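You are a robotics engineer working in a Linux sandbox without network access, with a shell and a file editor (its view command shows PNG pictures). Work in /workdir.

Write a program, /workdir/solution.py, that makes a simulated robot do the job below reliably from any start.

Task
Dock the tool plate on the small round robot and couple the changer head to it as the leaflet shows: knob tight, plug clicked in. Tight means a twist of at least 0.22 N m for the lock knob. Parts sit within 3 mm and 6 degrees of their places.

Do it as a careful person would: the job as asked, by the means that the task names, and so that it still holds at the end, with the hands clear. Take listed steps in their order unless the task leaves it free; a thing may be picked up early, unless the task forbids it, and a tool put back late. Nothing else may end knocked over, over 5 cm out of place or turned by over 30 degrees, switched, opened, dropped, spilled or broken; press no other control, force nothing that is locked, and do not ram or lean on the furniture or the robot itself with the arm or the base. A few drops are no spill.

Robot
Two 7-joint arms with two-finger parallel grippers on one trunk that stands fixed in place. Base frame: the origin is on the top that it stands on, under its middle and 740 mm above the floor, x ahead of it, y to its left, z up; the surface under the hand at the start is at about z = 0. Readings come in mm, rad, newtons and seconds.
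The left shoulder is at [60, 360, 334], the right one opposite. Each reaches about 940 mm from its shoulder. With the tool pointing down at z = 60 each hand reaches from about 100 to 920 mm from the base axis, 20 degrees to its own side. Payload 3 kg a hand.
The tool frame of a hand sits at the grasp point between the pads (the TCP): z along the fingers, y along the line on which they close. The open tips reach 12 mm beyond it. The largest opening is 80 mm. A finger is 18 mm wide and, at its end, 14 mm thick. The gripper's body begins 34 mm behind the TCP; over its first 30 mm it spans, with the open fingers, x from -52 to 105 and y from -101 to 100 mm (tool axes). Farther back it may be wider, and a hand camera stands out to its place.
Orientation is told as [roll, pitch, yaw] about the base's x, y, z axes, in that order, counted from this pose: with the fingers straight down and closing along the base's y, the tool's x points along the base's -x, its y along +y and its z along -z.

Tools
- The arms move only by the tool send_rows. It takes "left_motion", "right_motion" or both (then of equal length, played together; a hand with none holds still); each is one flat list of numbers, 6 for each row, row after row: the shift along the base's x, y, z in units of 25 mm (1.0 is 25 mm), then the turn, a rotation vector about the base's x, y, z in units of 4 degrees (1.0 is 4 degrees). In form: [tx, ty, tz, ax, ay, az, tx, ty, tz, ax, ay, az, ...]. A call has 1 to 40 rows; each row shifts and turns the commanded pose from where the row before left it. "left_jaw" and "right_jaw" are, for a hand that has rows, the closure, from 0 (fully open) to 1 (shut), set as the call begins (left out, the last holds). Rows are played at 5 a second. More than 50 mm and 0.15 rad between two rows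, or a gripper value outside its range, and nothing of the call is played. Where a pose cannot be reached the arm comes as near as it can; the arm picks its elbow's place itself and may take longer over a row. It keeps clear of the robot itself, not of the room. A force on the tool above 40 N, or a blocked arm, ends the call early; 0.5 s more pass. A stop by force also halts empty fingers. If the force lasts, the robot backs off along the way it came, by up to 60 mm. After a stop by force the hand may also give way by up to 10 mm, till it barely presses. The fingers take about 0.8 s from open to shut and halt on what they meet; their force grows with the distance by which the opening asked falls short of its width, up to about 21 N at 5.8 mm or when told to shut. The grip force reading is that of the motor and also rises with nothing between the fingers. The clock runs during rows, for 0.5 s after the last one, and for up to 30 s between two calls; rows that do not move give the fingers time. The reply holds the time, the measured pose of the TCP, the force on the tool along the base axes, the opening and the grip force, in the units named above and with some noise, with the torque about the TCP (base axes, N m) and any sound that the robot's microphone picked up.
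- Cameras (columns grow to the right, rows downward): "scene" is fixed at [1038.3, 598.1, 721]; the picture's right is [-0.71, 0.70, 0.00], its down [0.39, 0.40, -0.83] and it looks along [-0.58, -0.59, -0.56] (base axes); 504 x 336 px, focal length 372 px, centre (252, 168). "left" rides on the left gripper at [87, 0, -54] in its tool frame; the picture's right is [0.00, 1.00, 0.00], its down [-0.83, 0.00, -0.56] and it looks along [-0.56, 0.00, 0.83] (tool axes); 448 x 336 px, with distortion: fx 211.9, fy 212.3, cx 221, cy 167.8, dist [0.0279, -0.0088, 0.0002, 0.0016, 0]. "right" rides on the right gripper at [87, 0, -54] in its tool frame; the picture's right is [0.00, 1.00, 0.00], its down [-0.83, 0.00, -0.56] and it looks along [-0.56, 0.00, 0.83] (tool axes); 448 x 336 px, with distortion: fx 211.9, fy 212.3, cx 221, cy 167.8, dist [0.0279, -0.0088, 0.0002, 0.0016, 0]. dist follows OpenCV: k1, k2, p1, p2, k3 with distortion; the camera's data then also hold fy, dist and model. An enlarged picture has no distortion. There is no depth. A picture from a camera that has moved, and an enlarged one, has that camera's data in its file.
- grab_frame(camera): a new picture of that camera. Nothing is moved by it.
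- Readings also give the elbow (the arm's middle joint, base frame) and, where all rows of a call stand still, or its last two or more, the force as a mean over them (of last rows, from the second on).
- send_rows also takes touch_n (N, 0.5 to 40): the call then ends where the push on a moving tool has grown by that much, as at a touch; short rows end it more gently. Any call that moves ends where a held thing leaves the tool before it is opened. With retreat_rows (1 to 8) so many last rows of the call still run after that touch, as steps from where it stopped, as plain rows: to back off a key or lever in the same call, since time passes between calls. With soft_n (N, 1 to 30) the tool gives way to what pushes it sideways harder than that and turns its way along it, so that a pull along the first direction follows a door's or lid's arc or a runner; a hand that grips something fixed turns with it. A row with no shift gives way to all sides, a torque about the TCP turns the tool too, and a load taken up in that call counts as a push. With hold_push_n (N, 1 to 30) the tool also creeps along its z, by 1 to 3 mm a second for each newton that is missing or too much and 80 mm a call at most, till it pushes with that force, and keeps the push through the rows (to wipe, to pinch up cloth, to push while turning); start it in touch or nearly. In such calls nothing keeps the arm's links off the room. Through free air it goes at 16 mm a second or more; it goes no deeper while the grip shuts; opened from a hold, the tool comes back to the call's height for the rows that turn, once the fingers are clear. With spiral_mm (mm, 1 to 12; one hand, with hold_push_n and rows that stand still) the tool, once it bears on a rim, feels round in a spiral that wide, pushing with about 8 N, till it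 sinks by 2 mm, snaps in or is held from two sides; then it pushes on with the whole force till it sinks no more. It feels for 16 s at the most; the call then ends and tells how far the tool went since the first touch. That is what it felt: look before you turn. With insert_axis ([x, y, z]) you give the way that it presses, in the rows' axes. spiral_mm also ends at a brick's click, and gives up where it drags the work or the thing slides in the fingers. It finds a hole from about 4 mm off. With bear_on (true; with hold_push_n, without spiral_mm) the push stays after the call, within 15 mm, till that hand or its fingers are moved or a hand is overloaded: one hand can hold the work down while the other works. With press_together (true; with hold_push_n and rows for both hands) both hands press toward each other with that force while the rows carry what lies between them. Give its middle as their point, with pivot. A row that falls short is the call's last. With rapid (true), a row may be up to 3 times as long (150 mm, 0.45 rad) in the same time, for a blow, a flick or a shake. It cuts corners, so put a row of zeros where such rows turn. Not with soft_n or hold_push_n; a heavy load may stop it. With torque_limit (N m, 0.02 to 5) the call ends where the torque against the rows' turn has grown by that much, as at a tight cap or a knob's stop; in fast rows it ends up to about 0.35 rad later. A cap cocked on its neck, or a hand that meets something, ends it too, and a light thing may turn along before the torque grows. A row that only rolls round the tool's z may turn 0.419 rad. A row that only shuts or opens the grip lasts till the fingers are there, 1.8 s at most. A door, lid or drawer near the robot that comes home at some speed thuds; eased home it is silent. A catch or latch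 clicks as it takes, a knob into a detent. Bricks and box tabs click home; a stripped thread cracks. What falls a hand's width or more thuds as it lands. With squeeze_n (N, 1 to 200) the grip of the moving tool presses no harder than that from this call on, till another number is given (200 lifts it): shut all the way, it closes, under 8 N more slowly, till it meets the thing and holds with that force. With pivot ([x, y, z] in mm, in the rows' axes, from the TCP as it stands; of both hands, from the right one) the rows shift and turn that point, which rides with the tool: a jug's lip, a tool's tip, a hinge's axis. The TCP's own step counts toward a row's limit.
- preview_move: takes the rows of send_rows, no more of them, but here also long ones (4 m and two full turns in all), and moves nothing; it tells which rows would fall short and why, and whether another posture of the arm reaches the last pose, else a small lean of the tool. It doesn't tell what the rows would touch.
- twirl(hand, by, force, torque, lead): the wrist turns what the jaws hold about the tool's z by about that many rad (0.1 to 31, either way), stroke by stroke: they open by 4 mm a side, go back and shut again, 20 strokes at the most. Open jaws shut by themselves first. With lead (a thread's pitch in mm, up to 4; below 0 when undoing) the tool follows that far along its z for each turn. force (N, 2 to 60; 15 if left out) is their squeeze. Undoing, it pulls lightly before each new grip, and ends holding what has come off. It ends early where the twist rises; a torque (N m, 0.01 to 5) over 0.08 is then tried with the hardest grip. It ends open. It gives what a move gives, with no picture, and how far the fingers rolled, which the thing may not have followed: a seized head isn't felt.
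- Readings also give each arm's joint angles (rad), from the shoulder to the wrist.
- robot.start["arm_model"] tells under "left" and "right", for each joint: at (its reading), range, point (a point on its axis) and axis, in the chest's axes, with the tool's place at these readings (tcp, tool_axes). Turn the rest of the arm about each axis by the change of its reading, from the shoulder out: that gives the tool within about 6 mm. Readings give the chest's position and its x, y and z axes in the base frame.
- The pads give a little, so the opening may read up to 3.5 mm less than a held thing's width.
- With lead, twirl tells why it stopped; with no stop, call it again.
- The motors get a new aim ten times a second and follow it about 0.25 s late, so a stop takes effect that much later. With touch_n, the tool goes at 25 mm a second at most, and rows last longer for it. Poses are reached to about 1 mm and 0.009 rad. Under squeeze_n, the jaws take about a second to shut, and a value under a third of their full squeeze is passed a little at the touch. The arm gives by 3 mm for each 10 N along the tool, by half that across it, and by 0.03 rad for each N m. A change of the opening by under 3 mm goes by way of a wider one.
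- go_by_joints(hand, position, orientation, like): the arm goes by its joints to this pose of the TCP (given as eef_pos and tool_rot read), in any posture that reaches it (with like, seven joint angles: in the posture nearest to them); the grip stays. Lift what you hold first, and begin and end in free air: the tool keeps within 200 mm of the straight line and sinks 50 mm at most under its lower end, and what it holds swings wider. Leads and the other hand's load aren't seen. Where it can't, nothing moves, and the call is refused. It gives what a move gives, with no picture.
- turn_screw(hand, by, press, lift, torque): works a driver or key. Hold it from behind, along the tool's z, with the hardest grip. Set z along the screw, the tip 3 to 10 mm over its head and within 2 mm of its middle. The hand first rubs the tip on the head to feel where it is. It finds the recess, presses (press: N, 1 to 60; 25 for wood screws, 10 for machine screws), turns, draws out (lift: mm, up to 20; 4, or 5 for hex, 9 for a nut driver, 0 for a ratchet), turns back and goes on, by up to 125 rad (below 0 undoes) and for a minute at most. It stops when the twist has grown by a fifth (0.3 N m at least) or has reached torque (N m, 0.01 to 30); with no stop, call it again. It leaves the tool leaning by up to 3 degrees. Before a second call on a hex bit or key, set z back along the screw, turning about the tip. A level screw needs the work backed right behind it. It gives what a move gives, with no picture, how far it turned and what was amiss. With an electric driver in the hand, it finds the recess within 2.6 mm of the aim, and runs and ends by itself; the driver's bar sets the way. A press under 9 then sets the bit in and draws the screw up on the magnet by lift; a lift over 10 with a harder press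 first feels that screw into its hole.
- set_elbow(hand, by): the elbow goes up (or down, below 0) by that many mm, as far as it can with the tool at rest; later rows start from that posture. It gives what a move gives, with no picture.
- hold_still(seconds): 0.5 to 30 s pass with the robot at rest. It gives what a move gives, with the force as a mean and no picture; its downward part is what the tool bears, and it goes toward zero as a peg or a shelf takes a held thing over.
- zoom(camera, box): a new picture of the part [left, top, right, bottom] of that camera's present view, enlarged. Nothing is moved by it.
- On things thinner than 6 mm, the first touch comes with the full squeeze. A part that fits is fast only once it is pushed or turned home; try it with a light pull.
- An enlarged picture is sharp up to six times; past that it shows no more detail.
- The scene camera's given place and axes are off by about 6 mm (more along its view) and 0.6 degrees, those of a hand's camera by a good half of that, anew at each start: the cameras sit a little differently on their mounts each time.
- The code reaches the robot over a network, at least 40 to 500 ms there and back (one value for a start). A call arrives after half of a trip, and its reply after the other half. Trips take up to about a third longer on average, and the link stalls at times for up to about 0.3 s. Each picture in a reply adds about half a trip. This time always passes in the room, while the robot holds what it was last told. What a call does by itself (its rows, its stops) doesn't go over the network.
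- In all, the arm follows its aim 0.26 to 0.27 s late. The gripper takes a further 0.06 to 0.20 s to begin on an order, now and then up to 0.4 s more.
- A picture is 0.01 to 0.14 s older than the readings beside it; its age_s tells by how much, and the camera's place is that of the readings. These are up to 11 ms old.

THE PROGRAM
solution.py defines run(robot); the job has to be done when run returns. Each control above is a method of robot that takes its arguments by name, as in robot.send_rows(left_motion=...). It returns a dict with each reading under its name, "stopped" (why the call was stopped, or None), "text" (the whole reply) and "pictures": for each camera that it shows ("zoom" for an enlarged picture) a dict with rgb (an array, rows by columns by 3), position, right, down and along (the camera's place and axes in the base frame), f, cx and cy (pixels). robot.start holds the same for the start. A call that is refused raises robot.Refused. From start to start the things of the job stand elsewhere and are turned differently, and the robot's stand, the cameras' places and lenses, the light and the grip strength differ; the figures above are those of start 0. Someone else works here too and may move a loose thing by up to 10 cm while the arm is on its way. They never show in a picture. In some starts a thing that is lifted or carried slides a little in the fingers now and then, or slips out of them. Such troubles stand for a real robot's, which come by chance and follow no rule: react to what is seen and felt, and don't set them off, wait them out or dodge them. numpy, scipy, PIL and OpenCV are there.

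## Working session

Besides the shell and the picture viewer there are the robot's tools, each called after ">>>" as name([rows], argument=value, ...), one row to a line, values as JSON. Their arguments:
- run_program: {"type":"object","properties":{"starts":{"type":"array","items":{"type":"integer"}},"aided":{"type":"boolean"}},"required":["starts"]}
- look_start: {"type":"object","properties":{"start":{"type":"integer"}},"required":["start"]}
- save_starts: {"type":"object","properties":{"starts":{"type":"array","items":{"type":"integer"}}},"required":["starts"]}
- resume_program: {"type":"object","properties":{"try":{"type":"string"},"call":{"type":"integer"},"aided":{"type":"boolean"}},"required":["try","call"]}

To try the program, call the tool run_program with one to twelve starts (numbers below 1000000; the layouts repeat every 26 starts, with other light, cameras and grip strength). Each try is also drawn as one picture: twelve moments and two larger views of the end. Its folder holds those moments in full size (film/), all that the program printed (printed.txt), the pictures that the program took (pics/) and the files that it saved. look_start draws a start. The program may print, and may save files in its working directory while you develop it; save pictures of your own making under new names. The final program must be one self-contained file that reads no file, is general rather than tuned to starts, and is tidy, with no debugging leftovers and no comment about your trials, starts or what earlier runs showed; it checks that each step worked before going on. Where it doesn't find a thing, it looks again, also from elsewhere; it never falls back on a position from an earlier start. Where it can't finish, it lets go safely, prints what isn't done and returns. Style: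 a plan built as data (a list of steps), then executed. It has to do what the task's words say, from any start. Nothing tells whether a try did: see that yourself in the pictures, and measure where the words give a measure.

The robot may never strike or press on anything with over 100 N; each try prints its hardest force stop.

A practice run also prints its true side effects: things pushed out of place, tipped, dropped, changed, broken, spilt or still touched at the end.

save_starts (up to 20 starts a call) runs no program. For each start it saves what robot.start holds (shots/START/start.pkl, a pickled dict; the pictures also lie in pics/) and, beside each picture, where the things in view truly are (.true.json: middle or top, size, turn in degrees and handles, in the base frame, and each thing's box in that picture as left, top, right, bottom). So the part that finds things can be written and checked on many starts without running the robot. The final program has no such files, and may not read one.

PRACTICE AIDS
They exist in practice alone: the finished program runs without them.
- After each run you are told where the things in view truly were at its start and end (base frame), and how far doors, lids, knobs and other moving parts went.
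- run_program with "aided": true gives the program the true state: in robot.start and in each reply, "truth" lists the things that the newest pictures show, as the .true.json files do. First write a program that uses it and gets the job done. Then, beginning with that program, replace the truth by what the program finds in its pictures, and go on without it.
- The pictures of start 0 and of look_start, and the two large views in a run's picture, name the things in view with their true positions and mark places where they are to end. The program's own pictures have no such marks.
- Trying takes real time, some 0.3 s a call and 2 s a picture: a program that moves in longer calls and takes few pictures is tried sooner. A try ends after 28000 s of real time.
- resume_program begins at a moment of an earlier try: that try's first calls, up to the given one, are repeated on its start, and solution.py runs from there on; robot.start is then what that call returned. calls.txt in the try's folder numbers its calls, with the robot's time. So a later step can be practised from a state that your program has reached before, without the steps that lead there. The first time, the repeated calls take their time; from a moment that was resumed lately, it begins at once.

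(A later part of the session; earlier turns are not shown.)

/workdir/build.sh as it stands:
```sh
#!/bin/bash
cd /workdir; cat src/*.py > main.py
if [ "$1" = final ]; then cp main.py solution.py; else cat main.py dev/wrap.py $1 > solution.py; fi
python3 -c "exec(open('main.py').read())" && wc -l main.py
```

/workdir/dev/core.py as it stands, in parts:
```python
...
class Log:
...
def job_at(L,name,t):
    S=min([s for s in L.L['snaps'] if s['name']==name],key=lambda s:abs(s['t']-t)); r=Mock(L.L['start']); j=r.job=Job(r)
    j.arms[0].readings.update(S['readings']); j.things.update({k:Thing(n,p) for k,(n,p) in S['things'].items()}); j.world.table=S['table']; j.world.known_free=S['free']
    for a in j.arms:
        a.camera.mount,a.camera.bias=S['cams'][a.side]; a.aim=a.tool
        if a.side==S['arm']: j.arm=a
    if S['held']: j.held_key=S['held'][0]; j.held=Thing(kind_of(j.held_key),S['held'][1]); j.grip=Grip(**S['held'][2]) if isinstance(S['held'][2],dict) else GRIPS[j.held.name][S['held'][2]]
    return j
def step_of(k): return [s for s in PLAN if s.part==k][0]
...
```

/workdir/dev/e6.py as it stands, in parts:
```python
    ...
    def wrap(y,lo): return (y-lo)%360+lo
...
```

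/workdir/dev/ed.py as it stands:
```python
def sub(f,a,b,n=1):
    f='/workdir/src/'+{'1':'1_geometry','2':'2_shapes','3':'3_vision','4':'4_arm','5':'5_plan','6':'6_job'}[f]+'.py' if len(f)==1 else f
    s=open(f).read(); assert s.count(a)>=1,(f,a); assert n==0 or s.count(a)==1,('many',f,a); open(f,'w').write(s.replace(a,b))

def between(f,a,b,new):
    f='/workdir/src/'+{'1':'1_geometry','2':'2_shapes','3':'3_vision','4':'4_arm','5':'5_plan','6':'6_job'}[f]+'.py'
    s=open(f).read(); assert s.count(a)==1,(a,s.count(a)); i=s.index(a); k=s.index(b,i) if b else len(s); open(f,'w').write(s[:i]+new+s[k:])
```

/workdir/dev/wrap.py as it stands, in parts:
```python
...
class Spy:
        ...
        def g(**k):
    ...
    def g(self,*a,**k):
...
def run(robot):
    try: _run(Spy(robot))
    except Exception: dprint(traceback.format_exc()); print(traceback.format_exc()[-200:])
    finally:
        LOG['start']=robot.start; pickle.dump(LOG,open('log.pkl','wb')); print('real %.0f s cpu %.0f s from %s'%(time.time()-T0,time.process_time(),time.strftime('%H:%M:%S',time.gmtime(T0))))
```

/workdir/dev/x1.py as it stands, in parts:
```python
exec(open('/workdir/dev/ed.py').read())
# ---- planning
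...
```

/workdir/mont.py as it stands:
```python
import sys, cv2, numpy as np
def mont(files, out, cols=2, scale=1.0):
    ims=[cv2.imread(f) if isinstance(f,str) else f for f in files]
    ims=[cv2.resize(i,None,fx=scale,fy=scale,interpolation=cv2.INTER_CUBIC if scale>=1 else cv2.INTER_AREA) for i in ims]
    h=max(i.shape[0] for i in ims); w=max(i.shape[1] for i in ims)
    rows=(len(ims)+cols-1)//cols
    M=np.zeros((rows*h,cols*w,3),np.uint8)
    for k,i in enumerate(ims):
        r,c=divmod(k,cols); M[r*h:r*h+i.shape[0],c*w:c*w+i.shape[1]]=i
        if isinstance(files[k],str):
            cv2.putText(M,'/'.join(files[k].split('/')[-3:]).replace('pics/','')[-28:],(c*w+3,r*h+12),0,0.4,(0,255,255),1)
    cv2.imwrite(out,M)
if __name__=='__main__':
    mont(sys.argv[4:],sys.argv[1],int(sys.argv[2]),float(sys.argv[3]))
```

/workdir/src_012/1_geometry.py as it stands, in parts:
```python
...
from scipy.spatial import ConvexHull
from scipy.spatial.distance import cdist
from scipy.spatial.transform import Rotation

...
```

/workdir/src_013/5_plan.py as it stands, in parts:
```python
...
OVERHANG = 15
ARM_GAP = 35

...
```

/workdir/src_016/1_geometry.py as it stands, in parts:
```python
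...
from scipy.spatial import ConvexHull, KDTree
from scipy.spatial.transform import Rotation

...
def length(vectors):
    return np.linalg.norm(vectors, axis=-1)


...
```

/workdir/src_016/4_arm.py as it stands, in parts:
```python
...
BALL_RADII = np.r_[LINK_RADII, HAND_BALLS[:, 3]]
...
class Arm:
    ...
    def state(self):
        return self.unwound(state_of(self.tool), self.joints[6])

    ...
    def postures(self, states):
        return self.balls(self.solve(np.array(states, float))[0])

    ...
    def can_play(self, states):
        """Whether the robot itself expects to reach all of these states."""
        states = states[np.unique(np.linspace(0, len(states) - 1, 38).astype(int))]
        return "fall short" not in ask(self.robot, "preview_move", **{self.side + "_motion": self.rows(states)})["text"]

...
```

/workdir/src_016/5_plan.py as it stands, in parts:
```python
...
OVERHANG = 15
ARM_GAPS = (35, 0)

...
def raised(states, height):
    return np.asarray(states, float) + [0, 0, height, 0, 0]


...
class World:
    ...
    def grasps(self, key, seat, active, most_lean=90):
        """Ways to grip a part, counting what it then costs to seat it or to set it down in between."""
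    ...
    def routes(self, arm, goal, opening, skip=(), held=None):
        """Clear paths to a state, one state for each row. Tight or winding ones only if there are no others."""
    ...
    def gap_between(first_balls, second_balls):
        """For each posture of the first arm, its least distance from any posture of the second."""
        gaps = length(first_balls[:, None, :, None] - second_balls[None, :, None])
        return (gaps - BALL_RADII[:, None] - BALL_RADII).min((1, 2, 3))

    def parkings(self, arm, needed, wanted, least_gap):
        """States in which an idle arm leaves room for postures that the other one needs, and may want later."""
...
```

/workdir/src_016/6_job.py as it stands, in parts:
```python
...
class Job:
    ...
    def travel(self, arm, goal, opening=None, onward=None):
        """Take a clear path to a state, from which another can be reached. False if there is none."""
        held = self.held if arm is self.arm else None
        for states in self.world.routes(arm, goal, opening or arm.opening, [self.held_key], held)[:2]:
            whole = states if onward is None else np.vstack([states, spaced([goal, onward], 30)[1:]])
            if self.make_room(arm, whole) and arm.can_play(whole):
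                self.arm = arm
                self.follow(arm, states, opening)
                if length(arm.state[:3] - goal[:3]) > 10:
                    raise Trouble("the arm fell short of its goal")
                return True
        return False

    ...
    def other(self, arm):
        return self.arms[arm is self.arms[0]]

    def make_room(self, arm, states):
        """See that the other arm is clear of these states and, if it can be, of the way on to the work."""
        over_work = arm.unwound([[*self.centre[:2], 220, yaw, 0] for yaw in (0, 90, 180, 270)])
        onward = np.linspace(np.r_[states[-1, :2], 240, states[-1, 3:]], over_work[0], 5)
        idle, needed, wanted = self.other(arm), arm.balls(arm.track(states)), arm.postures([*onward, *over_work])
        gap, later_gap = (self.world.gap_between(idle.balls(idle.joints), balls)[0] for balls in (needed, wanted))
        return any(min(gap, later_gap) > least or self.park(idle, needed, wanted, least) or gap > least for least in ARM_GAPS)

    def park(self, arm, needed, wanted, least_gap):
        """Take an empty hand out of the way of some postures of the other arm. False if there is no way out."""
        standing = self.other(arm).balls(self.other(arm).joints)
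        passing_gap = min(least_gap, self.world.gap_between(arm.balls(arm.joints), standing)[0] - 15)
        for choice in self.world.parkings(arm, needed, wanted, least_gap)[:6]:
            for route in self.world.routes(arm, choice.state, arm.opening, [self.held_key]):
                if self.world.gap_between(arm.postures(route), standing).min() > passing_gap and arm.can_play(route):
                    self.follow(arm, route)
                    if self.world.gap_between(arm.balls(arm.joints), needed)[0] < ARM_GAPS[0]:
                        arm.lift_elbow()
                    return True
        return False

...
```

```bash
cd /workdir && python3 - <<'E'
exec(open('/workdir/dev/ed.py').read())
sub('1','''from scipy.spatial.transform''','''from scipy.spatial.distance import cdist
from scipy.spatial.transform''')
sub('5','''        gaps = length(first_balls[:, None, :, None] - second_balls[None, :, None])
        return (gaps - BALL_RADII[:, None] - BALL_RADII).min((1, 2, 3))
''','''        others, radii = second_balls.reshape(-1, 3), np.tile(BALL_RADII, len(second_balls))
        return np.array([((cdist(balls, others) - radii).min(1) - BALL_RADII).min() for balls in first_balls])
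''')
sub('5','ARM_GAPS = (35, 0)','ARM_GAP = 35')
sub('6','''            if self.make_room(arm, whole) and arm.can_play(whole):
''','''            self.make_room(arm, whole)
            if arm.can_play(whole):
''')
sub('6','''        """See that the other arm is clear of these states and, if it can be, of the way on to the work."""''','''        """Take the other arm, as far as can be, clear of these states and of the way on to the work."""''')
sub('6','''        return any(min(gap, later_gap) > least or self.park(idle, needed, wanted, least) or gap > least for least in ARM_GAPS)
''','''        if min(gap, later_gap) < ARM_GAP and not self.park(idle, needed, wanted, ARM_GAP) and gap < ARM_GAP - 15:
            self.park(idle, needed, wanted, gap + 12)
''')
sub('6','ARM_GAPS[0]','ARM_GAP',0)
s=open('dev/wrap.py').read()
s=s.replace("print('real %.0f s cpu %.0f s from %s'%(time.time()-T0,time.process_time(),time.strftime('%H:%M:%S',time.gmtime(T0))))","import resource; print('cpu %.0f s %d MB'%(time.process_time(),resource.getrusage(0).ru_maxrss/1024))")
open('dev/wrap.py','w').write(s)
E
./build.sh; grep -v "send_\|pic \|preview\|park\|set_e" runs/016_start59/dev.txt | awk '$1+0>487' | sed -E 's/ +/ /g' | cut -c1-130 | grep -v "approach 30\|look_again\|look_in\|adjust" | head -70; grep -h "=> feel_top" runs/016_*/dev.txt | awk '{printf "%s ",$4}'
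```

```text
2019 main.py
 487.3 => approach NONE of 10 cpu 41.6
 487.3 => approach NONE of 14 cpu 41.5
 487.3 => approach NONE of 3 cpu 14.4
 632.9 => approach NONE of 13 cpu 39.7
 632.9 => approach NONE of 1 cpu 0.7
 632.9 TROUBLE set_down no place to set the pin 1 down
 632.9 TROUBLE line_up no place to set the pin 1 down
 632.9 TROUBLE set_in no place to set the pin 1 down
 632.9 recover
 636.9 set_in pin 1
 636.9 line_up pin 1
 636.9 approach 34
 650.3 => approach left c117 [336.0, -61.0, 158.0, -240.0, -15.0] wNone dTrue cpu 1.9
 654.9 => line_up cpu 3.5
 654.9 lower pin 1 8
 657.8 => lower foot 127.6 seat 128.0 cpu 0.0
 658.7 let_go
 661.2 confirm pin 1
 661.2 feel_top pin@[335.1, -61.6, 128.0] y-44.8 t0.0 s0.78
 668.6 => feel_top 0.57 cpu 0.0
 668.6 => confirm pin@[335.1, -61.6, 128.0] y-44.8 t0.0 s0.78 seat [335.6 -61.6 128. ] cpu 0.3
 668.6 => set_in cpu 3.8
 668.6 set_in pin 2
 668.6 line_up pin 2
 668.6 fetch pin 2
 668.6 find pin 2
 668.6 approach 55
 668.6 => approach NONE of 27 cpu 23.7
 668.6 find pin 2
 668.6 approach 55
 703.2 => approach NONE of 27 cpu 26.8
 703.2 find pin 2
 703.2 approach 55
 722.0 => approach NONE of 27 cpu 20.1
 722.0 push_clear pin 2
 722.0 TROUBLE push_clear the pin 2 is out of reach
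 722.0 TROUBLE fetch the pin 2 is out of reach
 722.0 TROUBLE line_up the pin 2 is out of reach
 722.0 TROUBLE set_in the pin 2 is out of reach
 722.0 recover
 722.0 set_in pin 2
 722.0 line_up pin 2
 722.0 fetch pin 2
 722.0 find pin 2
 753.9 inspect pin 2 pin@[75.8, 210.0, 0.0] y0.0 t0.0 s0.79
 770.4 => inspect pin@[75.7, 210.3, 0.0] y0.0 t0.0 s0.62 cpu 2.5
 770.4 => find cpu 18.0
 770.4 approach 55
 803.1 => approach NONE of 29 cpu 33.7
 803.1 find pin 2
 803.1 approach 55
 831.7 => approach right c165 [76.0, 210.0, 30.0, 135.0, -25.0] w12 dTrue cpu 7.5
 831.7 pick pin 2 right c165 [76.0, 210.0, 30.0, 135.0, -25.0] w12 dTrue
 839.9 => fetch cpu 66.1
 839.9 approach 34
 849.5 => approach right c16 [364.0, -90.0, 158.0, 165.0, -25.0] wNone dTrue cpu 2.7
 853.9 => line_up cpu 70.2
 853.9 lower pin 2 8
 857.0 => lower foot 127.7 seat 128.0 cpu 0.0
 857.9 let_go
 860.7 confirm pin 2
 860.7 feel_top pin@[365.9, -90.3, 128.0] y-44.5 t0.0 s0.85
 868.4 => feel_top 0.42 cpu 0.0
 868.4 => confirm pin@[365.9, -90.3, 128.0] y-44.5 t0.0 s0.85 seat [364.6 -89.7 128. ] cpu 0.2
 868.4 => set_in cpu 70.4
 868.4 set_in head
 868.4 line_up head
 868.4 fetch head
 868.4 find head
 868.4 approach 55
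0.51 0.70 0.42 0.20 0.30 0.28 0.20 0.50 -0.00 0.40 0.29 0.20 0.30 0.30 0.49 0.30 0.20 0.40 0.40 0.30 0.30 0.50 0.30 0.47 0.39 0.57 0.42 0.50 0.40 0.53 0.80 0.40 0.30 0.60 0.28 0.76 0.40 0.44 0.29 0.48 0.18 0.30 0.41 0.30 0.10 0.33 0.40 0.30 0.09 0.50 0.61 0.20 0.20 0.50 0.20 0.39 0.50 
```

```bash
cd /workdir && awk '$1+0>=668.6 && $1+0<=832' runs/016_start59/dev.txt | grep -v "pic " | sed -E "s/send_ //; s/ \{\}//; s/'//g; s/ +/ /g; s/row [0-9, ]+\(/(/" | cut -c1-170 | uniq -c -f1 | grep -v "park" | head -50; python3 - <<'E'
exec(open('/workdir/dev/core.py').read())
L=Log('016_start59'); j=job_at(L,'fetch',668.6); st=step_of('pin 2')
ch=j.grasps(st,j.world)
for c in ch[:30:2]:
    b=c.arm.postures([c.state]); o=j.other(c.arm)
    pk=j.world.parkings(o,b,b,-100); g=j.world.gap_between(o.postures([p.state for p in pk]),b)
    print(c.arm.side,round(c.cost),c.state.round(),c.direct,len(j.world.routes(c.arm,raised(c.state,55),32,[None])),'best gap %.0f'%g.max(),pk[g.argmax()].state.round())
E
```

```text
      1  668.6 => feel_top 0.57 cpu 0.0
      1  668.6 => confirm pin@[335.1, -61.6, 128.0] y-44.8 t0.0 s0.78 seat [335.6 -61.6 128. ] cpu 0.3
      1  668.6 => set_in cpu 3.8
      1  668.6 set_in pin 2
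      1  668.6 line_up pin 2
      1  668.6 fetch pin 2
      1  668.6 find pin 2
      1  668.6 approach 55
      1  668.6 => approach NONE of 27 cpu 23.7
      1  668.6 find pin 2
      1  668.6 approach 55
      1  668.6 l 18 [416.7, 230.6, 470.8] [0.0, 0.0, -109.8] F [0.1, -0.6, 0.2] w 0.0 q [-0.1, -0.6, 0.3, 2.3, 0.2, 1.5, -1.7] 
      1  703.2 preview: right hand would fall short: (row 37: the arm would meet the robots body; short by 11.0 mm and 0.07 rad; no clear posture reaches the last pose from here;
      1  703.2 => approach NONE of 27 cpu 26.8
      1  703.2 find pin 2
      1  703.2 approach 55
      1  703.2 l 2 [388.1, 169.7, 471.1] [0.0, 0.2, -119.9] F [-0.3, 0.4, -0.5] w 0.0 q 
      1  720.8 set_e l 0 {hand: left, by: 80} [388.3, 170.2, 470.9] [0.1, 0.1, -119.8] F [0.2, 0.5, 0.0] w 0.0 q [0.2, -0.6, 0.3, 2.3, 0.1, 1.5, -1.7] [left hand out of reach, ap
      1  722.0 preview: right hand would fall short: (row 37: the arm would meet the robots body; short by 4.0 mm and 0.017 rad; no clear posture reaches the last pose from here;
      1  722.0 => approach NONE of 27 cpu 20.1
      1  722.0 push_clear pin 2
      1  722.0 TROUBLE push_clear the pin 2 is out of reach
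      1  722.0 TROUBLE fetch the pin 2 is out of reach
      1  722.0 TROUBLE line_up the pin 2 is out of reach
      1  722.0 TROUBLE set_in the pin 2 is out of reach
      1  722.0 recover
      1  722.0 set_in pin 2
      1  722.0 line_up pin 2
      1  722.0 fetch pin 2
      1  722.0 find pin 2
      1  722.0 l 4 [417.6, 230.8, 329.4] [0.3, -0.2, -110.1] F [0.1, -0.4, 0.0] w 0.0 q 
      1  743.4 r 40 {right_jaw: 0.0} [137.9, 89.6, 259.0] [-0.3, -16.2, 103.7] F [-0.6, 0.5, 0.8] w 80.0 q [0.5, -0.4, 0.9, 2.6, 0.7, 0.7, -1.0] 
      1  752.4 r 4 {right_jaw: 0.0} [117.2, 136.8, 231.9] [0.1, -15.2, 120.0] F [-0.2, -0.4, -0.7] w 80.0 q 
      1  753.9 inspect pin 2 pin@[75.8, 210.0, 0.0] y0.0 t0.0 s0.79
      1  753.9 l 5 [351.9, 115.8, 469.8] [0.1, 0.3, -130.2] F [0.4, 0.2, 0.5] w 0.0 q 
      1  768.9 r 3 {right_jaw: 0.0} [84.8, 195.6, 152.4] [0.1, -15.0, 119.9] F [0.1, 0.2, 0.1] w 80.0 q 
      1  770.4 => inspect pin@[75.7, 210.3, 0.0] y0.0 t0.0 s0.62 cpu 2.5
      1  770.4 => find cpu 18.0
      1  770.4 approach 55
      1  770.4 l 3 [368.7, -9.4, 469.2] [-0.3, 0.0, -140.1] F [0.4, -0.6, -0.9] w 0.0 q 
      1  787.0 preview: right hand would fall short: (row 27: the arm would meet the robots body; short by 23.0 mm and 0.0 rad; no clear posture reaches the last pose from here; 
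      1  787.0 l 2 [429.4, 51.2, 469.9] [0.1, -0.2, -129.9] F [0.0, 0.5, 0.4] w 0.0 q 
      1  803.1 preview: right hand would fall short: (row 5: the arm would meet the robots body; short by 9.0 mm and 0.087 rad; no clear posture reaches the last pose from here; 
      1  803.1 => approach NONE of 29 cpu 33.7
      1  803.1 find pin 2
      1  803.1 approach 55
      1  803.1 l 3 [302.5, 68.9, 469.3] [0.4, 0.0, -139.9] F [0.0, 0.8, -0.4] w 0.0 q 
      1  819.0 set_e l 0 {hand: left, by: 80} [303.5, 69.1, 469.7] [0.1, -0.2, -139.9] F [0.5, 0.3, -0.1] w 0.0 q [0.6, -0.6, 0.2, 2.3, 0.1, 1.4, -1.7] [left hand out of reach, a
      1  820.2 preview: right hand would fall short: (row 8: the arm would meet the other arm; short by 2.0 mm and 0.105 rad; another posture of the arm reaches the last pose)
      1  820.2 l 1 [303.5, 69.1, 469.7] [0.1, -0.2, -139.9] F [0.0, 0.2, 0.0] w 0.0 q 
right 73 [ 74. 211.  30.  60. -25.] True 1 best gap 92 [304.  69. 470. -50.   0.]
right 73 [ 74. 211.  29. 105. -10.] True 1 best gap 70 [ 250.   31.  470. -150.    0.]
right 76 [ 74. 211.  29. 120. -10.] True 1 best gap 71 [ 250.   31.  470. -150.    0.]
right 76 [ 74. 211.  30. 240.  25.] True 1 best gap 92 [304.  69. 470. -50.   0.]
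right 79 [ 74. 211.  29.  60. -15.] True 1 best gap 69 [ 250.   31.  470. -150.    0.]
right 79 [ 74. 211.  29. 135. -10.] True 1 best gap 70 [ 250.   31.  470. -150.    0.]
right 81 [ 74. 211.  29. 240.  15.] True 1 best gap 69 [ 250.   31.  470. -150.    0.]
right 83 [ 74. 211.  30. 150. -25.] True 1 best gap 56 [ 300.  -56.  470. -150.    0.]
right 85 [ 74. 211.  30. -45.  30.] True 0 best gap 55 [ 350. -142.  470.  -60.    0.]
right 86 [ 74. 211.  28. 105.  -5.] True 1 best gap 48 [ 350. -142.  470.  -60.    0.]
right 87 [ 74. 211.  30. -45.  36.] True 1 best gap 64 [ 250.   31.  470. -150.    0.]
right 105 [ 74. 211.  28. 105.   0.] True 1 best gap 27 [ 350. -142.  470.  -60.    0.]
right 107 [ 74. 211.  28.  90.   0.] True 1 best gap 27 [ 350. -142.  470.  -60.    0.]
right 110 [ 74. 211.  28. 135.   0.] True 1 best gap 27 [ 350. -142.  470.  -60.    0.]
```

>>> run_program(starts=[33,59,61,67,68,69,71,78,80,81,84,86], aided=true)

```text
start 33: the program ran to its end; ended at 698 s after 325 calls; force stops 0; side effects: none; picture: runs/017_start33/film.png
truly, at the start (base frame, mm): blue rest post middle [177.0, -196.0, 25.0], turned -54.0 degrees; orange rest post middle [406.0, 68.0, 25.0], turned 109.0 degrees; oval tool plate middle [269.0, -376.0, 27.0], turned 34.0 degrees; guide pin middle [45.0, -129.0, 18.0], turned 151.0 degrees; guide pin middle [76.0, 211.0, 18.0], turned -97.0 degrees; changer head middle [571.0, -189.0, 13.0], turned -152.0 degrees; lock knob middle [23.0, 197.0, 9.0], turned -23.0 degrees; code plug middle [99.0, -100.0, 22.0], turned 56.0 degrees; leaflet middle [476.0, 225.0, 133.0], turned -52.0 degrees; small round robot middle [339.0, -85.0, 50.0], turned -45.0 degrees
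truly, at the end (base frame, mm): blue rest post middle [313.0, -58.0, 113.0], turned -170.0 degrees; orange rest post middle [366.0, -112.0, 113.0], turned -87.0 degrees; oval tool plate middle [340.0, -85.0, 151.0], turned -46.0 degrees; changer head middle [338.0, -83.0, 153.0], turned -46.0 degrees; lock knob middle [340.0, -85.0, 175.0], turned 172.0 degrees; code plug middle [384.0, -130.0, 178.0], turned -19.0 degrees; leaflet middle [476.0, 225.0, 133.0], turned -52.0 degrees; small round robot middle [339.0, -85.0, 50.0], turned -45.0 degrees; peg holder middle [134.0, 92.0, 9.0], turned -45.0 degrees
blue post: done
orange post: done
plate: done
pin 1: done
pin 2: done
head: done
knob: done
plug: done
The job is done.
cpu 143 s 273 MB

start 59: the program ran to its end; ended at 766 s after 346 calls; force stops 0; side effects: none; picture: runs/017_start59/film.png
truly, at the start (base frame, mm): blue rest post middle [177.0, -196.0, 25.0], turned -54.0 degrees; orange rest post middle [406.0, 68.0, 25.0], turned 109.0 degrees; oval tool plate middle [269.0, -376.0, 27.0], turned 34.0 degrees; guide pin middle [45.0, -129.0, 18.0], turned 151.0 degrees; guide pin middle [76.0, 211.0, 18.0], turned -97.0 degrees; changer head middle [571.0, -189.0, 13.0], turned -152.0 degrees; lock knob middle [23.0, 197.0, 9.0], turned -23.0 degrees; code plug middle [99.0, -100.0, 22.0], turned 56.0 degrees; leaflet middle [476.0, 225.0, 133.0], turned -52.0 degrees; small round robot middle [339.0, -85.0, 50.0], turned -45.0 degrees
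truly, at the end (base frame, mm): blue rest post middle [313.0, -58.0, 113.0], turned -165.0 degrees; orange rest post middle [366.0, -112.0, 113.0], turned 16.0 degrees; oval tool plate middle [340.0, -84.0, 151.0], turned -45.0 degrees; changer head middle [338.0, -83.0, 153.0], turned -45.0 degrees; lock knob middle [340.0, -84.0, 175.0], turned 175.0 degrees; code plug middle [385.0, -129.0, 178.0], turned -19.0 degrees; small round robot middle [339.0, -85.0, 50.0], turned -45.0 degrees; peg holder middle [134.0, 92.0, 9.0], turned -45.0 degrees; leaflet middle [476.0, 225.0, 133.0], turned -52.0 degrees
blue post: done
orange post: done
plate: done
pin 1: done
pin 2: done
head: done
knob: done
plug: done
The job is done.
cpu 162 s 275 MB

start 61: the program ran to its end; ended at 685 s after 326 calls; force stops 0; side effects: none; picture: runs/017_start61/film.png
truly, at the start (base frame, mm): blue rest post middle [523.0, 64.0, 25.0], turned 165.0 degrees; orange rest post middle [163.0, 193.0, 25.0], turned -150.0 degrees; oval tool plate middle [285.0, -369.0, 27.0], turned -168.0 degrees; changer head middle [478.0, -333.0, 13.0], turned 23.0 degrees; lock knob middle [133.0, -187.0, 9.0], turned -165.0 degrees; code plug middle [168.0, -8.0, 22.0], turned -176.0 degrees; leaflet middle [661.0, 45.0, 133.0], turned -88.0 degrees; small round robot middle [380.0, -100.0, 50.0], turned -90.0 degrees; peg holder middle [360.0, 170.0, 9.0], turned -90.0 degrees
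truly, at the end (base frame, mm): blue rest post middle [380.0, -62.0, 113.0], turned 57.0 degrees; oval tool plate middle [380.0, -100.0, 151.0], turned -90.0 degrees; changer head middle [380.0, -97.0, 153.0], turned -90.0 degrees; lock knob middle [380.0, -100.0, 175.0], turned 92.0 degrees; code plug middle [381.0, -163.0, 178.0], turned -115.0 degrees; leaflet middle [661.0, 45.0, 133.0], turned -88.0 degrees; peg holder middle [360.0, 170.0, 9.0], turned -90.0 degrees; small round robot middle [380.0, -100.0, 50.0], turned -90.0 degrees
blue post: done
orange post: done
plate: done
pin 1: done
pin 2: done
head: done
knob: the knob has to be gripped anew
knob: done
plug: done
The job is done.
cpu 126 s 285 MB

start 67: the program ran to its end; ended at 687 s after 298 calls; force stops 0; side effects: none; picture: runs/017_start67/film.png
truly, at the start (base frame, mm): blue rest post middle [749.0, 60.0, 25.0], turned 116.0 degrees; orange rest post middle [713.0, -142.0, 25.0], turned -151.0 degrees; oval tool plate middle [261.0, 131.0, 27.0], turned -3.0 degrees; guide pin middle [589.0, -149.0, 18.0], turned -121.0 degrees; guide pin middle [570.0, 34.0, 18.0], turned 120.0 degrees; changer head middle [113.0, -143.0, 13.0], turned 101.0 degrees; lock knob middle [593.0, 133.0, 9.0], turned 143.0 degrees; code plug middle [388.0, 157.0, 22.0], turned -146.0 degrees; leaflet middle [576.0, -334.0, 133.0], turned 177.0 degrees; small round robot middle [400.0, -80.0, 50.0], turned -180.0 degrees; peg holder middle [670.0, -60.0, 9.0], turned -180.0 degrees
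truly, at the end (base frame, mm): blue rest post middle [438.0, -80.0, 113.0], turned -144.0 degrees; orange rest post middle [362.0, -80.0, 113.0], turned -150.0 degrees; oval tool plate middle [400.0, -80.0, 151.0], turned 180.0 degrees; guide pin middle [380.0, -95.0, 146.0], turned -178.0 degrees; guide pin middle [420.0, -96.0, 146.0], turned 13.0 degrees; changer head middle [402.0, -81.0, 153.0], turned 180.0 degrees; lock knob middle [400.0, -80.0, 175.0], turned -142.0 degrees; code plug middle [336.0, -81.0, 178.0], turned -117.0 degrees; small round robot middle [400.0, -80.0, 50.0], turned 180.0 degrees; leaflet middle [576.0, -334.0, 133.0], turned 177.0 degrees; peg holder middle [670.0, -60.0, 9.0], turned -180.0 degrees
blue post: done
orange post: done
plate: done
pin 1: done
pin 2: done
head: the arm fell short of its goal
head: the head has left the fingers
head: done
knob: done
plug: done
The job is done.
cpu 106 s 274 MB

start 68: the program ran to its end; ended at 775 s after 304 calls; force stops 0; side effects: none; picture: runs/017_start68/film.png
truly, at the start (base frame, mm): blue rest post middle [662.0, -162.0, 25.0], turned -71.0 degrees; orange rest post middle [566.0, -28.0, 25.0], turned -170.0 degrees; oval tool plate middle [497.0, 158.0, 27.0], turned -18.0 degrees; guide pin middle [562.0, -159.0, 18.0], turned -177.0 degrees; guide pin middle [580.0, 226.0, 18.0], turned 3.0 degrees; changer head middle [191.0, -86.0, 13.0], turned 92.0 degrees; lock knob middle [589.0, -223.0, 9.0], turned -97.0 degrees; code plug middle [606.0, 72.0, 22.0], turned 91.0 degrees; leaflet middle [602.0, -378.0, 133.0], turned -179.0 degrees; peg holder middle [670.0, -60.0, 9.0], turned -180.0 degrees; small round robot middle [400.0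, -80.0, 50.0], turned -180.0 degrees
truly, at the end (base frame, mm): blue rest post middle [438.0, -80.0, 113.0], turned 78.0 degrees; orange rest post middle [362.0, -80.0, 113.0], turned 145.0 degrees; oval tool plate middle [400.0, -80.0, 151.0], turned 180.0 degrees; guide pin middle [379.0, -95.0, 146.0], turned -130.0 degrees; guide pin middle [419.0, -95.0, 146.0], turned 123.0 degrees; changer head middle [401.0, -80.0, 153.0], turned 180.0 degrees; lock knob middle [400.0, -80.0, 175.0], turned 53.0 degrees; code plug middle [335.0, -80.0, 178.0], turned 1.0 degrees; small round robot middle [400.0, -80.0, 50.0], turned 180.0 degrees; leaflet middle [602.0, -378.0, 133.0], turned -179.0 degrees; peg holder middle [670.0, -60.0, 9.0], turned -180.0 degrees
blue post: done
orange post: done
plate: done
pin 1: done
pin 2: done
head: done
knob: done
plug: done
The job is done.
cpu 141 s 269 MB

start 69: the program ran to its end; ended at 702 s after 313 calls; force stops 0; side effects: none; picture: runs/017_start69/film.png
truly, at the start (base frame, mm): blue rest post middle [624.0, 54.0, 25.0], turned 17.0 degrees; orange rest post middle [785.0, 29.0, 25.0], turned 55.0 degrees; oval tool plate middle [312.0, 203.0, 27.0], turned -8.0 degrees; guide pin middle [782.0, -222.0, 18.0], turned 0.0 degrees; guide pin middle [596.0, 96.0, 18.0], turned 73.0 degrees; changer head middle [208.0, -66.0, 13.0], turned -42.0 degrees; lock knob middle [554.0, 146.0, 9.0], turned -53.0 degrees; code plug middle [608.0, -95.0, 22.0], turned 14.0 degrees; small round robot middle [450.0, -80.0, 50.0], turned -180.0 degrees; leaflet middle [597.0, -383.0, 133.0], turned 178.0 degrees; peg holder middle [720.0, -60.0, 9.0], turned -180.0 degrees
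truly, at the end (base frame, mm): blue rest post middle [488.0, -80.0, 113.0], turned 34.0 degrees; orange rest post middle [412.0, -80.0, 113.0], turned 56.0 degrees; oval tool plate middle [450.0, -80.0, 151.0], turned -180.0 degrees; guide pin middle [430.0, -95.0, 146.0], turned 13.0 degrees; guide pin middle [470.0, -95.0, 146.0], turned 87.0 degrees; changer head middle [452.0, -80.0, 153.0], turned -180.0 degrees; lock knob middle [450.0, -80.0, 175.0], turned -52.0 degrees; code plug middle [386.0, -80.0, 178.0], turned -90.0 degrees; small round robot middle [450.0, -80.0, 50.0], turned 180.0 degrees; leaflet middle [597.0, -383.0, 133.0], turned 178.0 degrees; peg holder middle [720.0, -60.0, 9.0], turned -180.0 degrees
blue post: done
orange post: done
plate: the plate has left the fingers
plate: the plate has left the fingers
plate: done
pin 1: done
pin 2: done
head: done
knob: done
plug: done
The job is done.
cpu 110 s 278 MB

start 71: the program ran to its end; ended at 596 s after 273 calls; force stops 0; side effects: none; picture: runs/017_start71/film.png
truly, at the start (base frame, mm): blue rest post middle [493.0, 38.0, 25.0], turned -92.0 degrees; orange rest post middle [338.0, 36.0, 25.0], turned -80.0 degrees; oval tool plate middle [339.0, -366.0, 27.0], turned 76.0 degrees; changer head middle [571.0, -404.0, 13.0], turned 94.0 degrees; lock knob middle [273.0, 84.0, 9.0], turned 81.0 degrees; code plug middle [482.0, 243.0, 22.0], turned 159.0 degrees; leaflet middle [718.0, 42.0, 133.0], turned -80.0 degrees; small round robot middle [430.0, -150.0, 50.0], turned -90.0 degrees
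truly, at the end (base frame, mm): orange rest post middle [430.0, -188.0, 113.0], turned -79.0 degrees; oval tool plate middle [431.0, -149.0, 151.0], turned -90.0 degrees; changer head middle [431.0, -147.0, 153.0], turned -90.0 degrees; lock knob middle [431.0, -149.0, 175.0], turned 53.0 degrees; code plug middle [431.0, -213.0, 178.0], turned 159.0 degrees; peg holder middle [410.0, 120.0, 9.0], turned -90.0 degrees; small round robot middle [430.0, -150.0, 50.0], turned -90.0 degrees; leaflet middle [718.0, 42.0, 133.0], turned -80.0 degrees
blue post: done
orange post: done
plate: done
pin 1: done
pin 2: done
head: done
knob: done
plug: done
The job is done.
cpu 103 s 272 MB

start 78: the program ran to its end; ended at 647 s after 295 calls; force stops 0; side effects: none; picture: runs/017_start78/film.png
truly, at the start (base frame, mm): blue rest post middle [593.0, -148.0, 25.0], turned 31.0 degrees; orange rest post middle [674.0, 76.0, 25.0], turned -37.0 degrees; oval tool plate middle [169.0, 127.0, 27.0], turned 38.0 degrees; guide pin middle [820.0, -92.0, 18.0], turned -58.0 degrees; guide pin middle [481.0, -268.0, 18.0], turned 168.0 degrees; changer head middle [157.0, -74.0, 13.0], turned -146.0 degrees; lock knob middle [576.0, 35.0, 9.0], turned -46.0 degrees; code plug middle [620.0, 140.0, 22.0], turned -117.0 degrees; leaflet middle [736.0, -381.0, 133.0], turned -172.0 degrees; small round robot middle [400.0, -80.0, 50.0], turned -180.0 degrees; peg holder middle [670.0, -60.0, 9.0], turned -180.0 degrees
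truly, at the end (base frame, mm): blue rest post middle [438.0, -80.0, 113.0], turned 169.0 degrees; orange rest post middle [362.0, -80.0, 113.0], turned -23.0 degrees; oval tool plate middle [400.0, -80.0, 151.0], turned -180.0 degrees; guide pin middle [420.0, -95.0, 146.0], turned -118.0 degrees; guide pin middle [380.0, -95.0, 146.0], turned 138.0 degrees; changer head middle [402.0, -80.0, 153.0], turned -180.0 degrees; lock knob middle [400.0, -80.0, 175.0], turned -149.0 degrees; code plug middle [336.0, -81.0, 178.0], turned 138.0 degrees; leaflet middle [736.0, -381.0, 133.0], turned -172.0 degrees; small round robot middle [400.0, -80.0, 50.0], turned 180.0 degrees; peg holder middle [670.0, -60.0, 9.0], turned -180.0 degrees
blue post: done
orange post: done
plate: done
pin 1: done
pin 2: done
head: done
knob: the knob is not where it was
knob: done
plug: done
The job is done.
cpu 108 s 271 MB

start 80: the program ran to its end; ended at 658 s after 269 calls; force stops 0; side effects: none; picture: runs/017_start80/film.png
truly, at the start (base frame, mm): blue rest post middle [525.0, 357.0, 25.0], turned -151.0 degrees; orange rest post middle [241.0, 66.0, 25.0], turned -159.0 degrees; oval tool plate middle [348.0, -291.0, 27.0], turned -128.0 degrees; guide pin middle [498.0, 124.0, 18.0], turned 18.0 degrees; guide pin middle [343.0, 352.0, 18.0], turned 138.0 degrees; changer head middle [575.0, -292.0, 13.0], turned -57.0 degrees; lock knob middle [144.0, 34.0, 9.0], turned 85.0 degrees; code plug middle [551.0, 134.0, 22.0], turned -10.0 degrees; small round robot middle [430.0, -50.0, 50.0], turned -90.0 degrees; peg holder middle [410.0, 220.0, 9.0], turned -90.0 degrees; leaflet middle [715.0, 309.0, 133.0], turned -93.0 degrees
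truly, at the end (base frame, mm): blue rest post middle [430.0, -12.0, 113.0], turned -55.0 degrees; orange rest post middle [430.0, -88.0, 113.0], turned 172.0 degrees; oval tool plate middle [430.0, -49.0, 151.0], turned -89.0 degrees; guide pin middle [445.0, -69.0, 146.0], turned 50.0 degrees; guide pin middle [445.0, -29.0, 146.0], turned -175.0 degrees; changer head middle [431.0, -47.0, 153.0], turned -90.0 degrees; lock knob middle [430.0, -49.0, 175.0], turned -19.0 degrees; code plug middle [431.0, -112.0, 178.0], turned 34.0 degrees; small round robot middle [430.0, -50.0, 50.0], turned -90.0 degrees; peg holder middle [410.0, 220.0, 9.0], turned -90.0 degrees
blue post: done
orange post: done
plate: done
pin 1: done
pin 2: done
head: done
knob: done
plug: done
The job is done.
cpu 118 s 289 MB

start 81: the program ran to its end; ended at 667 s after 314 calls; force stops 0; side effects: none; picture: runs/017_start81/film.png
truly, at the start (base frame, mm): blue rest post middle [689.0, 96.0, 25.0], turned -78.0 degrees; orange rest post middle [754.0, -186.0, 25.0], turned -28.0 degrees; oval tool plate middle [507.0, 152.0, 27.0], turned -153.0 degrees; guide pin middle [757.0, -137.0, 18.0], turned -165.0 degrees; guide pin middle [776.0, 49.0, 18.0], turned -31.0 degrees; changer head middle [269.0, -46.0, 13.0], turned 54.0 degrees; lock knob middle [672.0, -208.0, 9.0], turned 147.0 degrees; code plug middle [620.0, 123.0, 22.0], turned -131.0 degrees; small round robot middle [500.0, -80.0, 50.0], turned -180.0 degrees; leaflet middle [741.0, -386.0, 133.0], turned -173.0 degrees; peg holder middle [770.0, -60.0, 9.0], turned -180.0 degrees
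truly, at the end (base frame, mm): blue rest post middle [538.0, -80.0, 113.0], turned 170.0 degrees; orange rest post middle [462.0, -80.0, 113.0], turned 122.0 degrees; oval tool plate middle [500.0, -80.0, 151.0], turned -180.0 degrees; guide pin middle [480.0, -95.0, 146.0], turned 164.0 degrees; guide pin middle [520.0, -95.0, 146.0], turned -54.0 degrees; changer head middle [502.0, -80.0, 153.0], turned -180.0 degrees; lock knob middle [500.0, -80.0, 175.0], turned 76.0 degrees; code plug middle [436.0, -81.0, 178.0], turned 124.0 degrees; small round robot middle [500.0, -80.0, 50.0], turned 180.0 degrees; leaflet middle [741.0, -386.0, 133.0], turned -173.0 degrees
blue post: the blue post has left the fingers
blue post: done
orange post: done
plate: done
pin 1: the pin 1 has left the fingers
pin 1: the pin 1 is not where it was
pin 1: done
pin 2: done
head: done
knob: done
plug: done
The job is done.
cpu 137 s 276 MB

start 84: the program ran to its end; ended at 645 s after 301 calls; force stops 0; side effects: none; picture: runs/017_start84/film.png
truly, at the start (base frame, mm): blue rest post middle [528.0, 149.0, 25.0], turned 42.0 degrees; orange rest post middle [584.0, 134.0, 25.0], turned -162.0 degrees; oval tool plate middle [303.0, 128.0, 27.0], turned -48.0 degrees; guide pin middle [436.0, 181.0, 18.0], turned 73.0 degrees; guide pin middle [504.0, -251.0, 18.0], turned -110.0 degrees; changer head middle [135.0, -28.0, 13.0], turned -49.0 degrees; lock knob middle [777.0, 31.0, 9.0], turned 134.0 degrees; code plug middle [592.0, 24.0, 22.0], turned 24.0 degrees; leaflet middle [763.0, -359.0, 133.0], turned 171.0 degrees; peg holder middle [670.0, -60.0, 9.0], turned -180.0 degrees; small round robot middle [400.0, -80.0, 50.0], turned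 -180.0 degrees
truly, at the end (base frame, mm): blue rest post middle [438.0, -80.0, 113.0], turned 170.0 degrees; orange rest post middle [362.0, -80.0, 113.0], turned 175.0 degrees; oval tool plate middle [401.0, -80.0, 151.0], turned -180.0 degrees; guide pin middle [381.0, -95.0, 146.0], turned -157.0 degrees; changer head middle [403.0, -80.0, 153.0], turned -180.0 degrees; lock knob middle [401.0, -80.0, 175.0], turned 132.0 degrees; code plug middle [337.0, -81.0, 178.0], turned 23.0 degrees; leaflet middle [763.0, -359.0, 133.0], turned 171.0 degrees; small round robot middle [400.0, -80.0, 50.0], turned 180.0 degrees; peg holder middle [670.0, -60.0, 9.0], turned -180.0 degrees
blue post: done
orange post: the orange post stops 14 mm short
orange post: done
plate: done
pin 1: done
pin 2: done
head: the head has left the fingers
head: done
knob: done
plug: done
The job is done.
cpu 106 s 280 MB

start 86: the program ran to its end; ended at 688 s after 334 calls; force stops 0; side effects: none; picture: runs/017_start86/film.png
truly, at the start (base frame, mm): blue rest post middle [703.0, 49.0, 25.0], turned -175.0 degrees; orange rest post middle [652.0, 63.0, 25.0], turned -6.0 degrees; oval tool plate middle [155.0, -8.0, 27.0], turned -80.0 degrees; guide pin middle [607.0, 159.0, 18.0], turned 51.0 degrees; guide pin middle [585.0, -160.0, 18.0], turned -63.0 degrees; changer head middle [241.0, 162.0, 13.0], turned -32.0 degrees; lock knob middle [808.0, -144.0, 9.0], turned -52.0 degrees; code plug middle [515.0, 92.0, 22.0], turned 132.0 degrees; leaflet middle [645.0, -350.0, 133.0], turned 178.0 degrees; small round robot middle [400.0, -80.0, 50.0], turned -180.0 degrees; peg holder middle [670.0, -60.0, 9.0], turned -180.0 degrees
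truly, at the end (base frame, mm): blue rest post middle [438.0, -80.0, 113.0], turned -79.0 degrees; orange rest post middle [362.0, -80.0, 113.0], turned -18.0 degrees; oval tool plate middle [401.0, -80.0, 151.0], turned 179.0 degrees; guide pin middle [420.0, -95.0, 146.0], turned 124.0 degrees; guide pin middle [380.0, -94.0, 146.0], turned -1.0 degrees; changer head middle [403.0, -80.0, 153.0], turned 179.0 degrees; lock knob middle [401.0, -80.0, 175.0], turned -84.0 degrees; code plug middle [337.0, -79.0, 178.0], turned 178.0 degrees; small round robot middle [400.0, -80.0, 50.0], turned 180.0 degrees; leaflet middle [645.0, -350.0, 133.0], turned 178.0 degrees; peg holder middle [670.0, -60.0, 9.0], turned -180.0 degrees
blue post: done
orange post: done
plate: done
pin 1: done
pin 2: done
head: the head has left the fingers
head: done
knob: the knob is not where it was
knob: the knob is not where it was
knob: done
plug: done
The job is done.
cpu 120 s 277 MB
```

```bash
cd /workdir && cp -r src src_017; python3 - <<'E'
exec(open('/workdir/dev/core.py').read())
for r in ('017_start71','017_start80'):
    L=Log(r)
    for n,h,k,rep in L.L['moves']:
        if n=='twirl': print(rep['time_s'],rep[h+'_eef_pos'][2],rep[h+'_ft_torque'],[l for l in rep['text'].split('\n') if not l.startswith(('left_','right_','chest','time_s','left joints','right joints'))])
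E
grep -B7 -A3 "TROUBLE approach the arm fell" runs/017_start67/dev.txt | sed -E "s/send_ //; s/ \{\}//; s/'//g; s/ +/ /g" | cut -c1-260; echo; grep -B22 -A2 "TROUBLE line_up the knob has" runs/017_start61/dev.txt | grep -v "send_\|pic" | sed -E "s/ +/ /g" | cut -c1-200; echo;  grep -B14 -A22 "TROUBLE lower the orange" runs/017_start84/dev.txt | sed -E "s/send_ //; s/ \{\}//; s/'//g; s/ +/ /g" | cut -c1-190
```

```text
439.2 185.0 [-0.02, -0.01, 0.05] ['fingers rolled: 18.326', 'strokes: 7']
504.9 181.6 [-0.01, 0.01, 0.01] ['fingers rolled: 15.708', 'strokes: 6']
552.1 183.7 [-0.02, -0.02, -0.01] ['fingers rolled: 4.381', 'strokes: 5', 'stopped: the twist at the wrist rose to the torque asked for']
497.6 182.3 [-0.04, -0.01, -0.02] ['fingers rolled: 18.326', 'strokes: 7']
562.7 178.8 [-0.01, -0.01, -0.02] ['fingers rolled: 15.533', 'strokes: 6']
603.6 181.5 [0.0, 0.01, -0.02] ['fingers rolled: 4.398', 'strokes: 4', 'stopped: the twist at the wrist rose to the torque asked for']
 334.6 set_e r 0 {hand: right, by: 80} [510.9, -195.8, 469.4] [-0.1, 0.1, 110.1] F [-0.5, 0.2, 0.2] w 0.0 q [-0.2, -0.3, 0.5, 2.0, 0.1, 1.4, -1.7] [right hand out of reach, approached as far as the arm can: row 1]
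 335.7 preview: left hand would fall short: row 28, 29, 30, 31, 32, 33, 34, 35, 36 (row 28: the arm would meet the other arm; short by 20.0 mm and 0.0 rad; another posture of the arm reaches the last pose)
 335.7 park right 35
 335.7 park right 29.18196051089393
 335.7 r 29 [433.2, -424.3, 470.7] [0.3, 0.2, -100.1] F [-0.2, -0.2, -0.2] w 0.0 q [-1.1, -0.8, 0.6, 2.2, 0.4, 1.5, 1.2] 
 344.4 set_e r 0 {hand: right, by: 80} [433.5, -424.3, 470.6] [0.3, 0.2, -99.9] F [0.5, 0.2, -0.8] w 0.0 q [-0.6, -0.6, 0.3, 2.3, 0.2, 1.5, 1.4] [right hand out of reach, approached as far as the arm can: row 1]
 346.0 l 26 {left_jaw: 0.07} [117.5, -138.7, 470.1] [-0.1, -0.3, -79.6] F [0.6, -0.3, 0.0] w 74.4 q [0.7, -0.3, 0.7, 1.9, 0.2, 1.4, -0.1] [left hand out of reach, approached as far as the arm can: row 17 (row 17: the arm would meet the other arm; short by 5.0 
 352.0 TROUBLE approach the arm fell short of its goal
 352.0 TROUBLE fetch the arm fell short of its goal
 352.0 TROUBLE line_up the arm fell short of its goal
 352.0 TROUBLE set_in the arm fell short of its goal

 414.0 set_e r 0 {'hand': 'right', 'by': 80} [562.7, -69.8, 470.3] [-0.1, 0.0, 120.3] F [0.1, -0.5, 0.3] w 66.0 q [-0.3, 0.1, 0.8, 1.6, -0.1, 1.4, -1.5] ['right hand out of reach, approached as far as
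 415.0 preview: left hand would fall short: row 1, 2, 3, 4, 5 (row 1: the arm would meet the other arm; short by 24.0 mm and 0.0 rad; another posture of the arm reaches the last pose)
 415.0 park right 35
 416.6 set_e r 0 {'hand': 'right', 'by': 80} [562.7, -69.8, 469.5] [-0.1, 0.0, 119.7] F [0.3, -0.2, -0.1] w 66.0 q [-0.3, 0.1, 0.8, 1.6, -0.1, 1.4, -1.5] ['right hand out of reach, approached as far a
 417.6 preview: left hand would fall short: row 1, 2, 3, 4, 5 (row 1: the arm would meet the other arm; short by 24.0 mm and 0.0 rad; another posture of the arm reaches the last pose)
 417.6 => approach NONE of 21 cpu 5.0
 417.6 set_down knob
 417.6 approach 30
 417.6 park right 35
 421.8 set_e r 0 {'hand': 'right', 'by': 80} [605.2, -161.7, 470.5] [0.2, -0.2, 110.2] F [0.1, -0.7, -0.4] w 66.0 q [-0.4, 0.1, 0.7, 1.6, -0.1, 1.4, -1.5] ['right hand out of reach, approached as far 
 424.1 => approach left c3 [158.0, -159.0, 15.0, -120.0, -0.0] wNone dTrue cpu 0.5
 424.1 look_in_hand
 424.1 => look_in_hand knob@[-0.4, 0.5, 15.2] y180.0 t179.3 s0.75 lean 0.7 cpu 0.9
 429.4 let_go 
 432.0 => set_down cpu 3.4
 432.0 TROUBLE line_up the knob has to be gripped anew
 432.0 TROUBLE screw_on the knob has to be gripped anew
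 432.0 recover

 157.7 => approach left c13 [362.0, -80.0, 117.0, -105.0, 0.0] wNone dTrue cpu 0.7
 157.7 l 2 {touch_n: 5} [361.5, -79.6, 139.6] [0.0, 0.2, -105.4] F [-0.4, -0.3, -1.0] w 19.4 q 
 158.8 look_in_hand
 158.8 pic 27 left
 158.8 => look_in_hand orange post@[-0.8, -1.0, 28.5] y180.0 t179.5 s0.85 lean 0.5 cpu 1.6
 158.8 adjust round robot 
 158.8 => adjust round robot@[399.9, -80.4, 0.0] y179.7 t0.0 s0.97 cpu 0.1
 158.8 l 1 {touch_n: 5} [361.8, -79.7, 132.3] [0.0, 0.3, -104.9] F [-0.7, -0.2, 0.1] w 19.5 q 
 161.6 l 1 [362.2, -78.8, 132.6] [0.0, 0.2, -105.0] F [-1.4, -2.6, 0.5] w 18.6 q 
 162.5 l 1 [362.1, -79.1, 132.5] [0.2, 0.8, -105.4] F [-1.5, 0.5, 3.1] w 18.6 q 
 163.3 => line_up cpu 3.6
 163.3 lower orange post 8
 163.3 l 10 {touch_n: 8} [362.2, -79.5, 132.1] [0.2, 0.8, -105.4] F [0.0, -0.6, 1.0] w 18.6 q TOUCH 
 164.8 l 3 {hold_push_n: 12, spiral_mm: 3, insert_axis: [0, 0, -1]} [361.2, -79.1, 130.1] [1.3, 0.3, -105.0] F [0.0, 0.1, 1.7] w 18.6 q row 3 (left hand): it sank and bears again, or is held
 177.0 TROUBLE lower the orange post stops 14 mm short
 177.0 TROUBLE set_in the orange post stops 14 mm short
 177.0 recover
 177.0 l 6 {touch_n: 15} [360.7, -79.3, 184.6] [0.3, 0.4, -105.0] F [0.2, -0.1, -0.2] w 18.6 q 
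 180.0 set_in orange post
 180.0 line_up orange post
 180.0 approach 34
 180.0 l 1 [362.3, -80.8, 150.8] [0.3, 0.4, -105.0] F [0.5, 0.5, -0.3] w 18.6 q 
 181.4 => approach left c13 [363.0, -80.0, 117.0, -105.0, 0.0] wNone dTrue cpu 0.3
 181.4 l 2 {touch_n: 5} [362.3, -80.2, 139.6] [-0.2, 0.3, -105.5] F [-0.5, 0.6, -0.1] w 18.6 q 
 182.5 look_in_hand
 182.5 pic 28 left
 182.5 => look_in_hand orange post@[-0.8, -0.6, 42.6] y180.0 t179.6 s0.84 lean 0.4 cpu 1.9
 182.5 adjust round robot 
 182.5 => adjust round robot@[400.1, -80.6, 0.0] y179.8 t0.0 s0.96 cpu 0.1
 182.5 l 1 {touch_n: 5} [362.1, -79.8, 147.2] [-0.1, 0.1, -105.0] F [0.8, 0.3, -0.6] w 18.6 q 
 185.6 l 1 [362.1, -79.8, 146.9] [-0.1, 0.2, -105.1] F [0.3, 0.4, 0.9] w 18.6 q 
 186.5 lower orange post 8
 186.5 l 11 {touch_n: 8} [361.8, -79.4, 130.1] [-0.1, 0.2, -105.1] F [-0.4, 0.6, 0.3] w 18.6 q [0.4, 0.3, 0.6, 2.3, -0.3, 0.6, -0.6] TOUCH 
 189.7 => lower foot 87.5 seat 88.0 cpu 0.0
 189.7 l 1 [361.8, -79.4, 130.1] [-0.2, 0.2, -105.6] F [0.5, 0.0, 0.4] w 18.6 q 
 190.5 let_go
 190.5 l 3 {left_jaw: 0.6} [361.8, -79.3, 130.1] [0.1, -0.3, -105.6] F [0.1, -0.3, 0.1] w 32.7 q 
```

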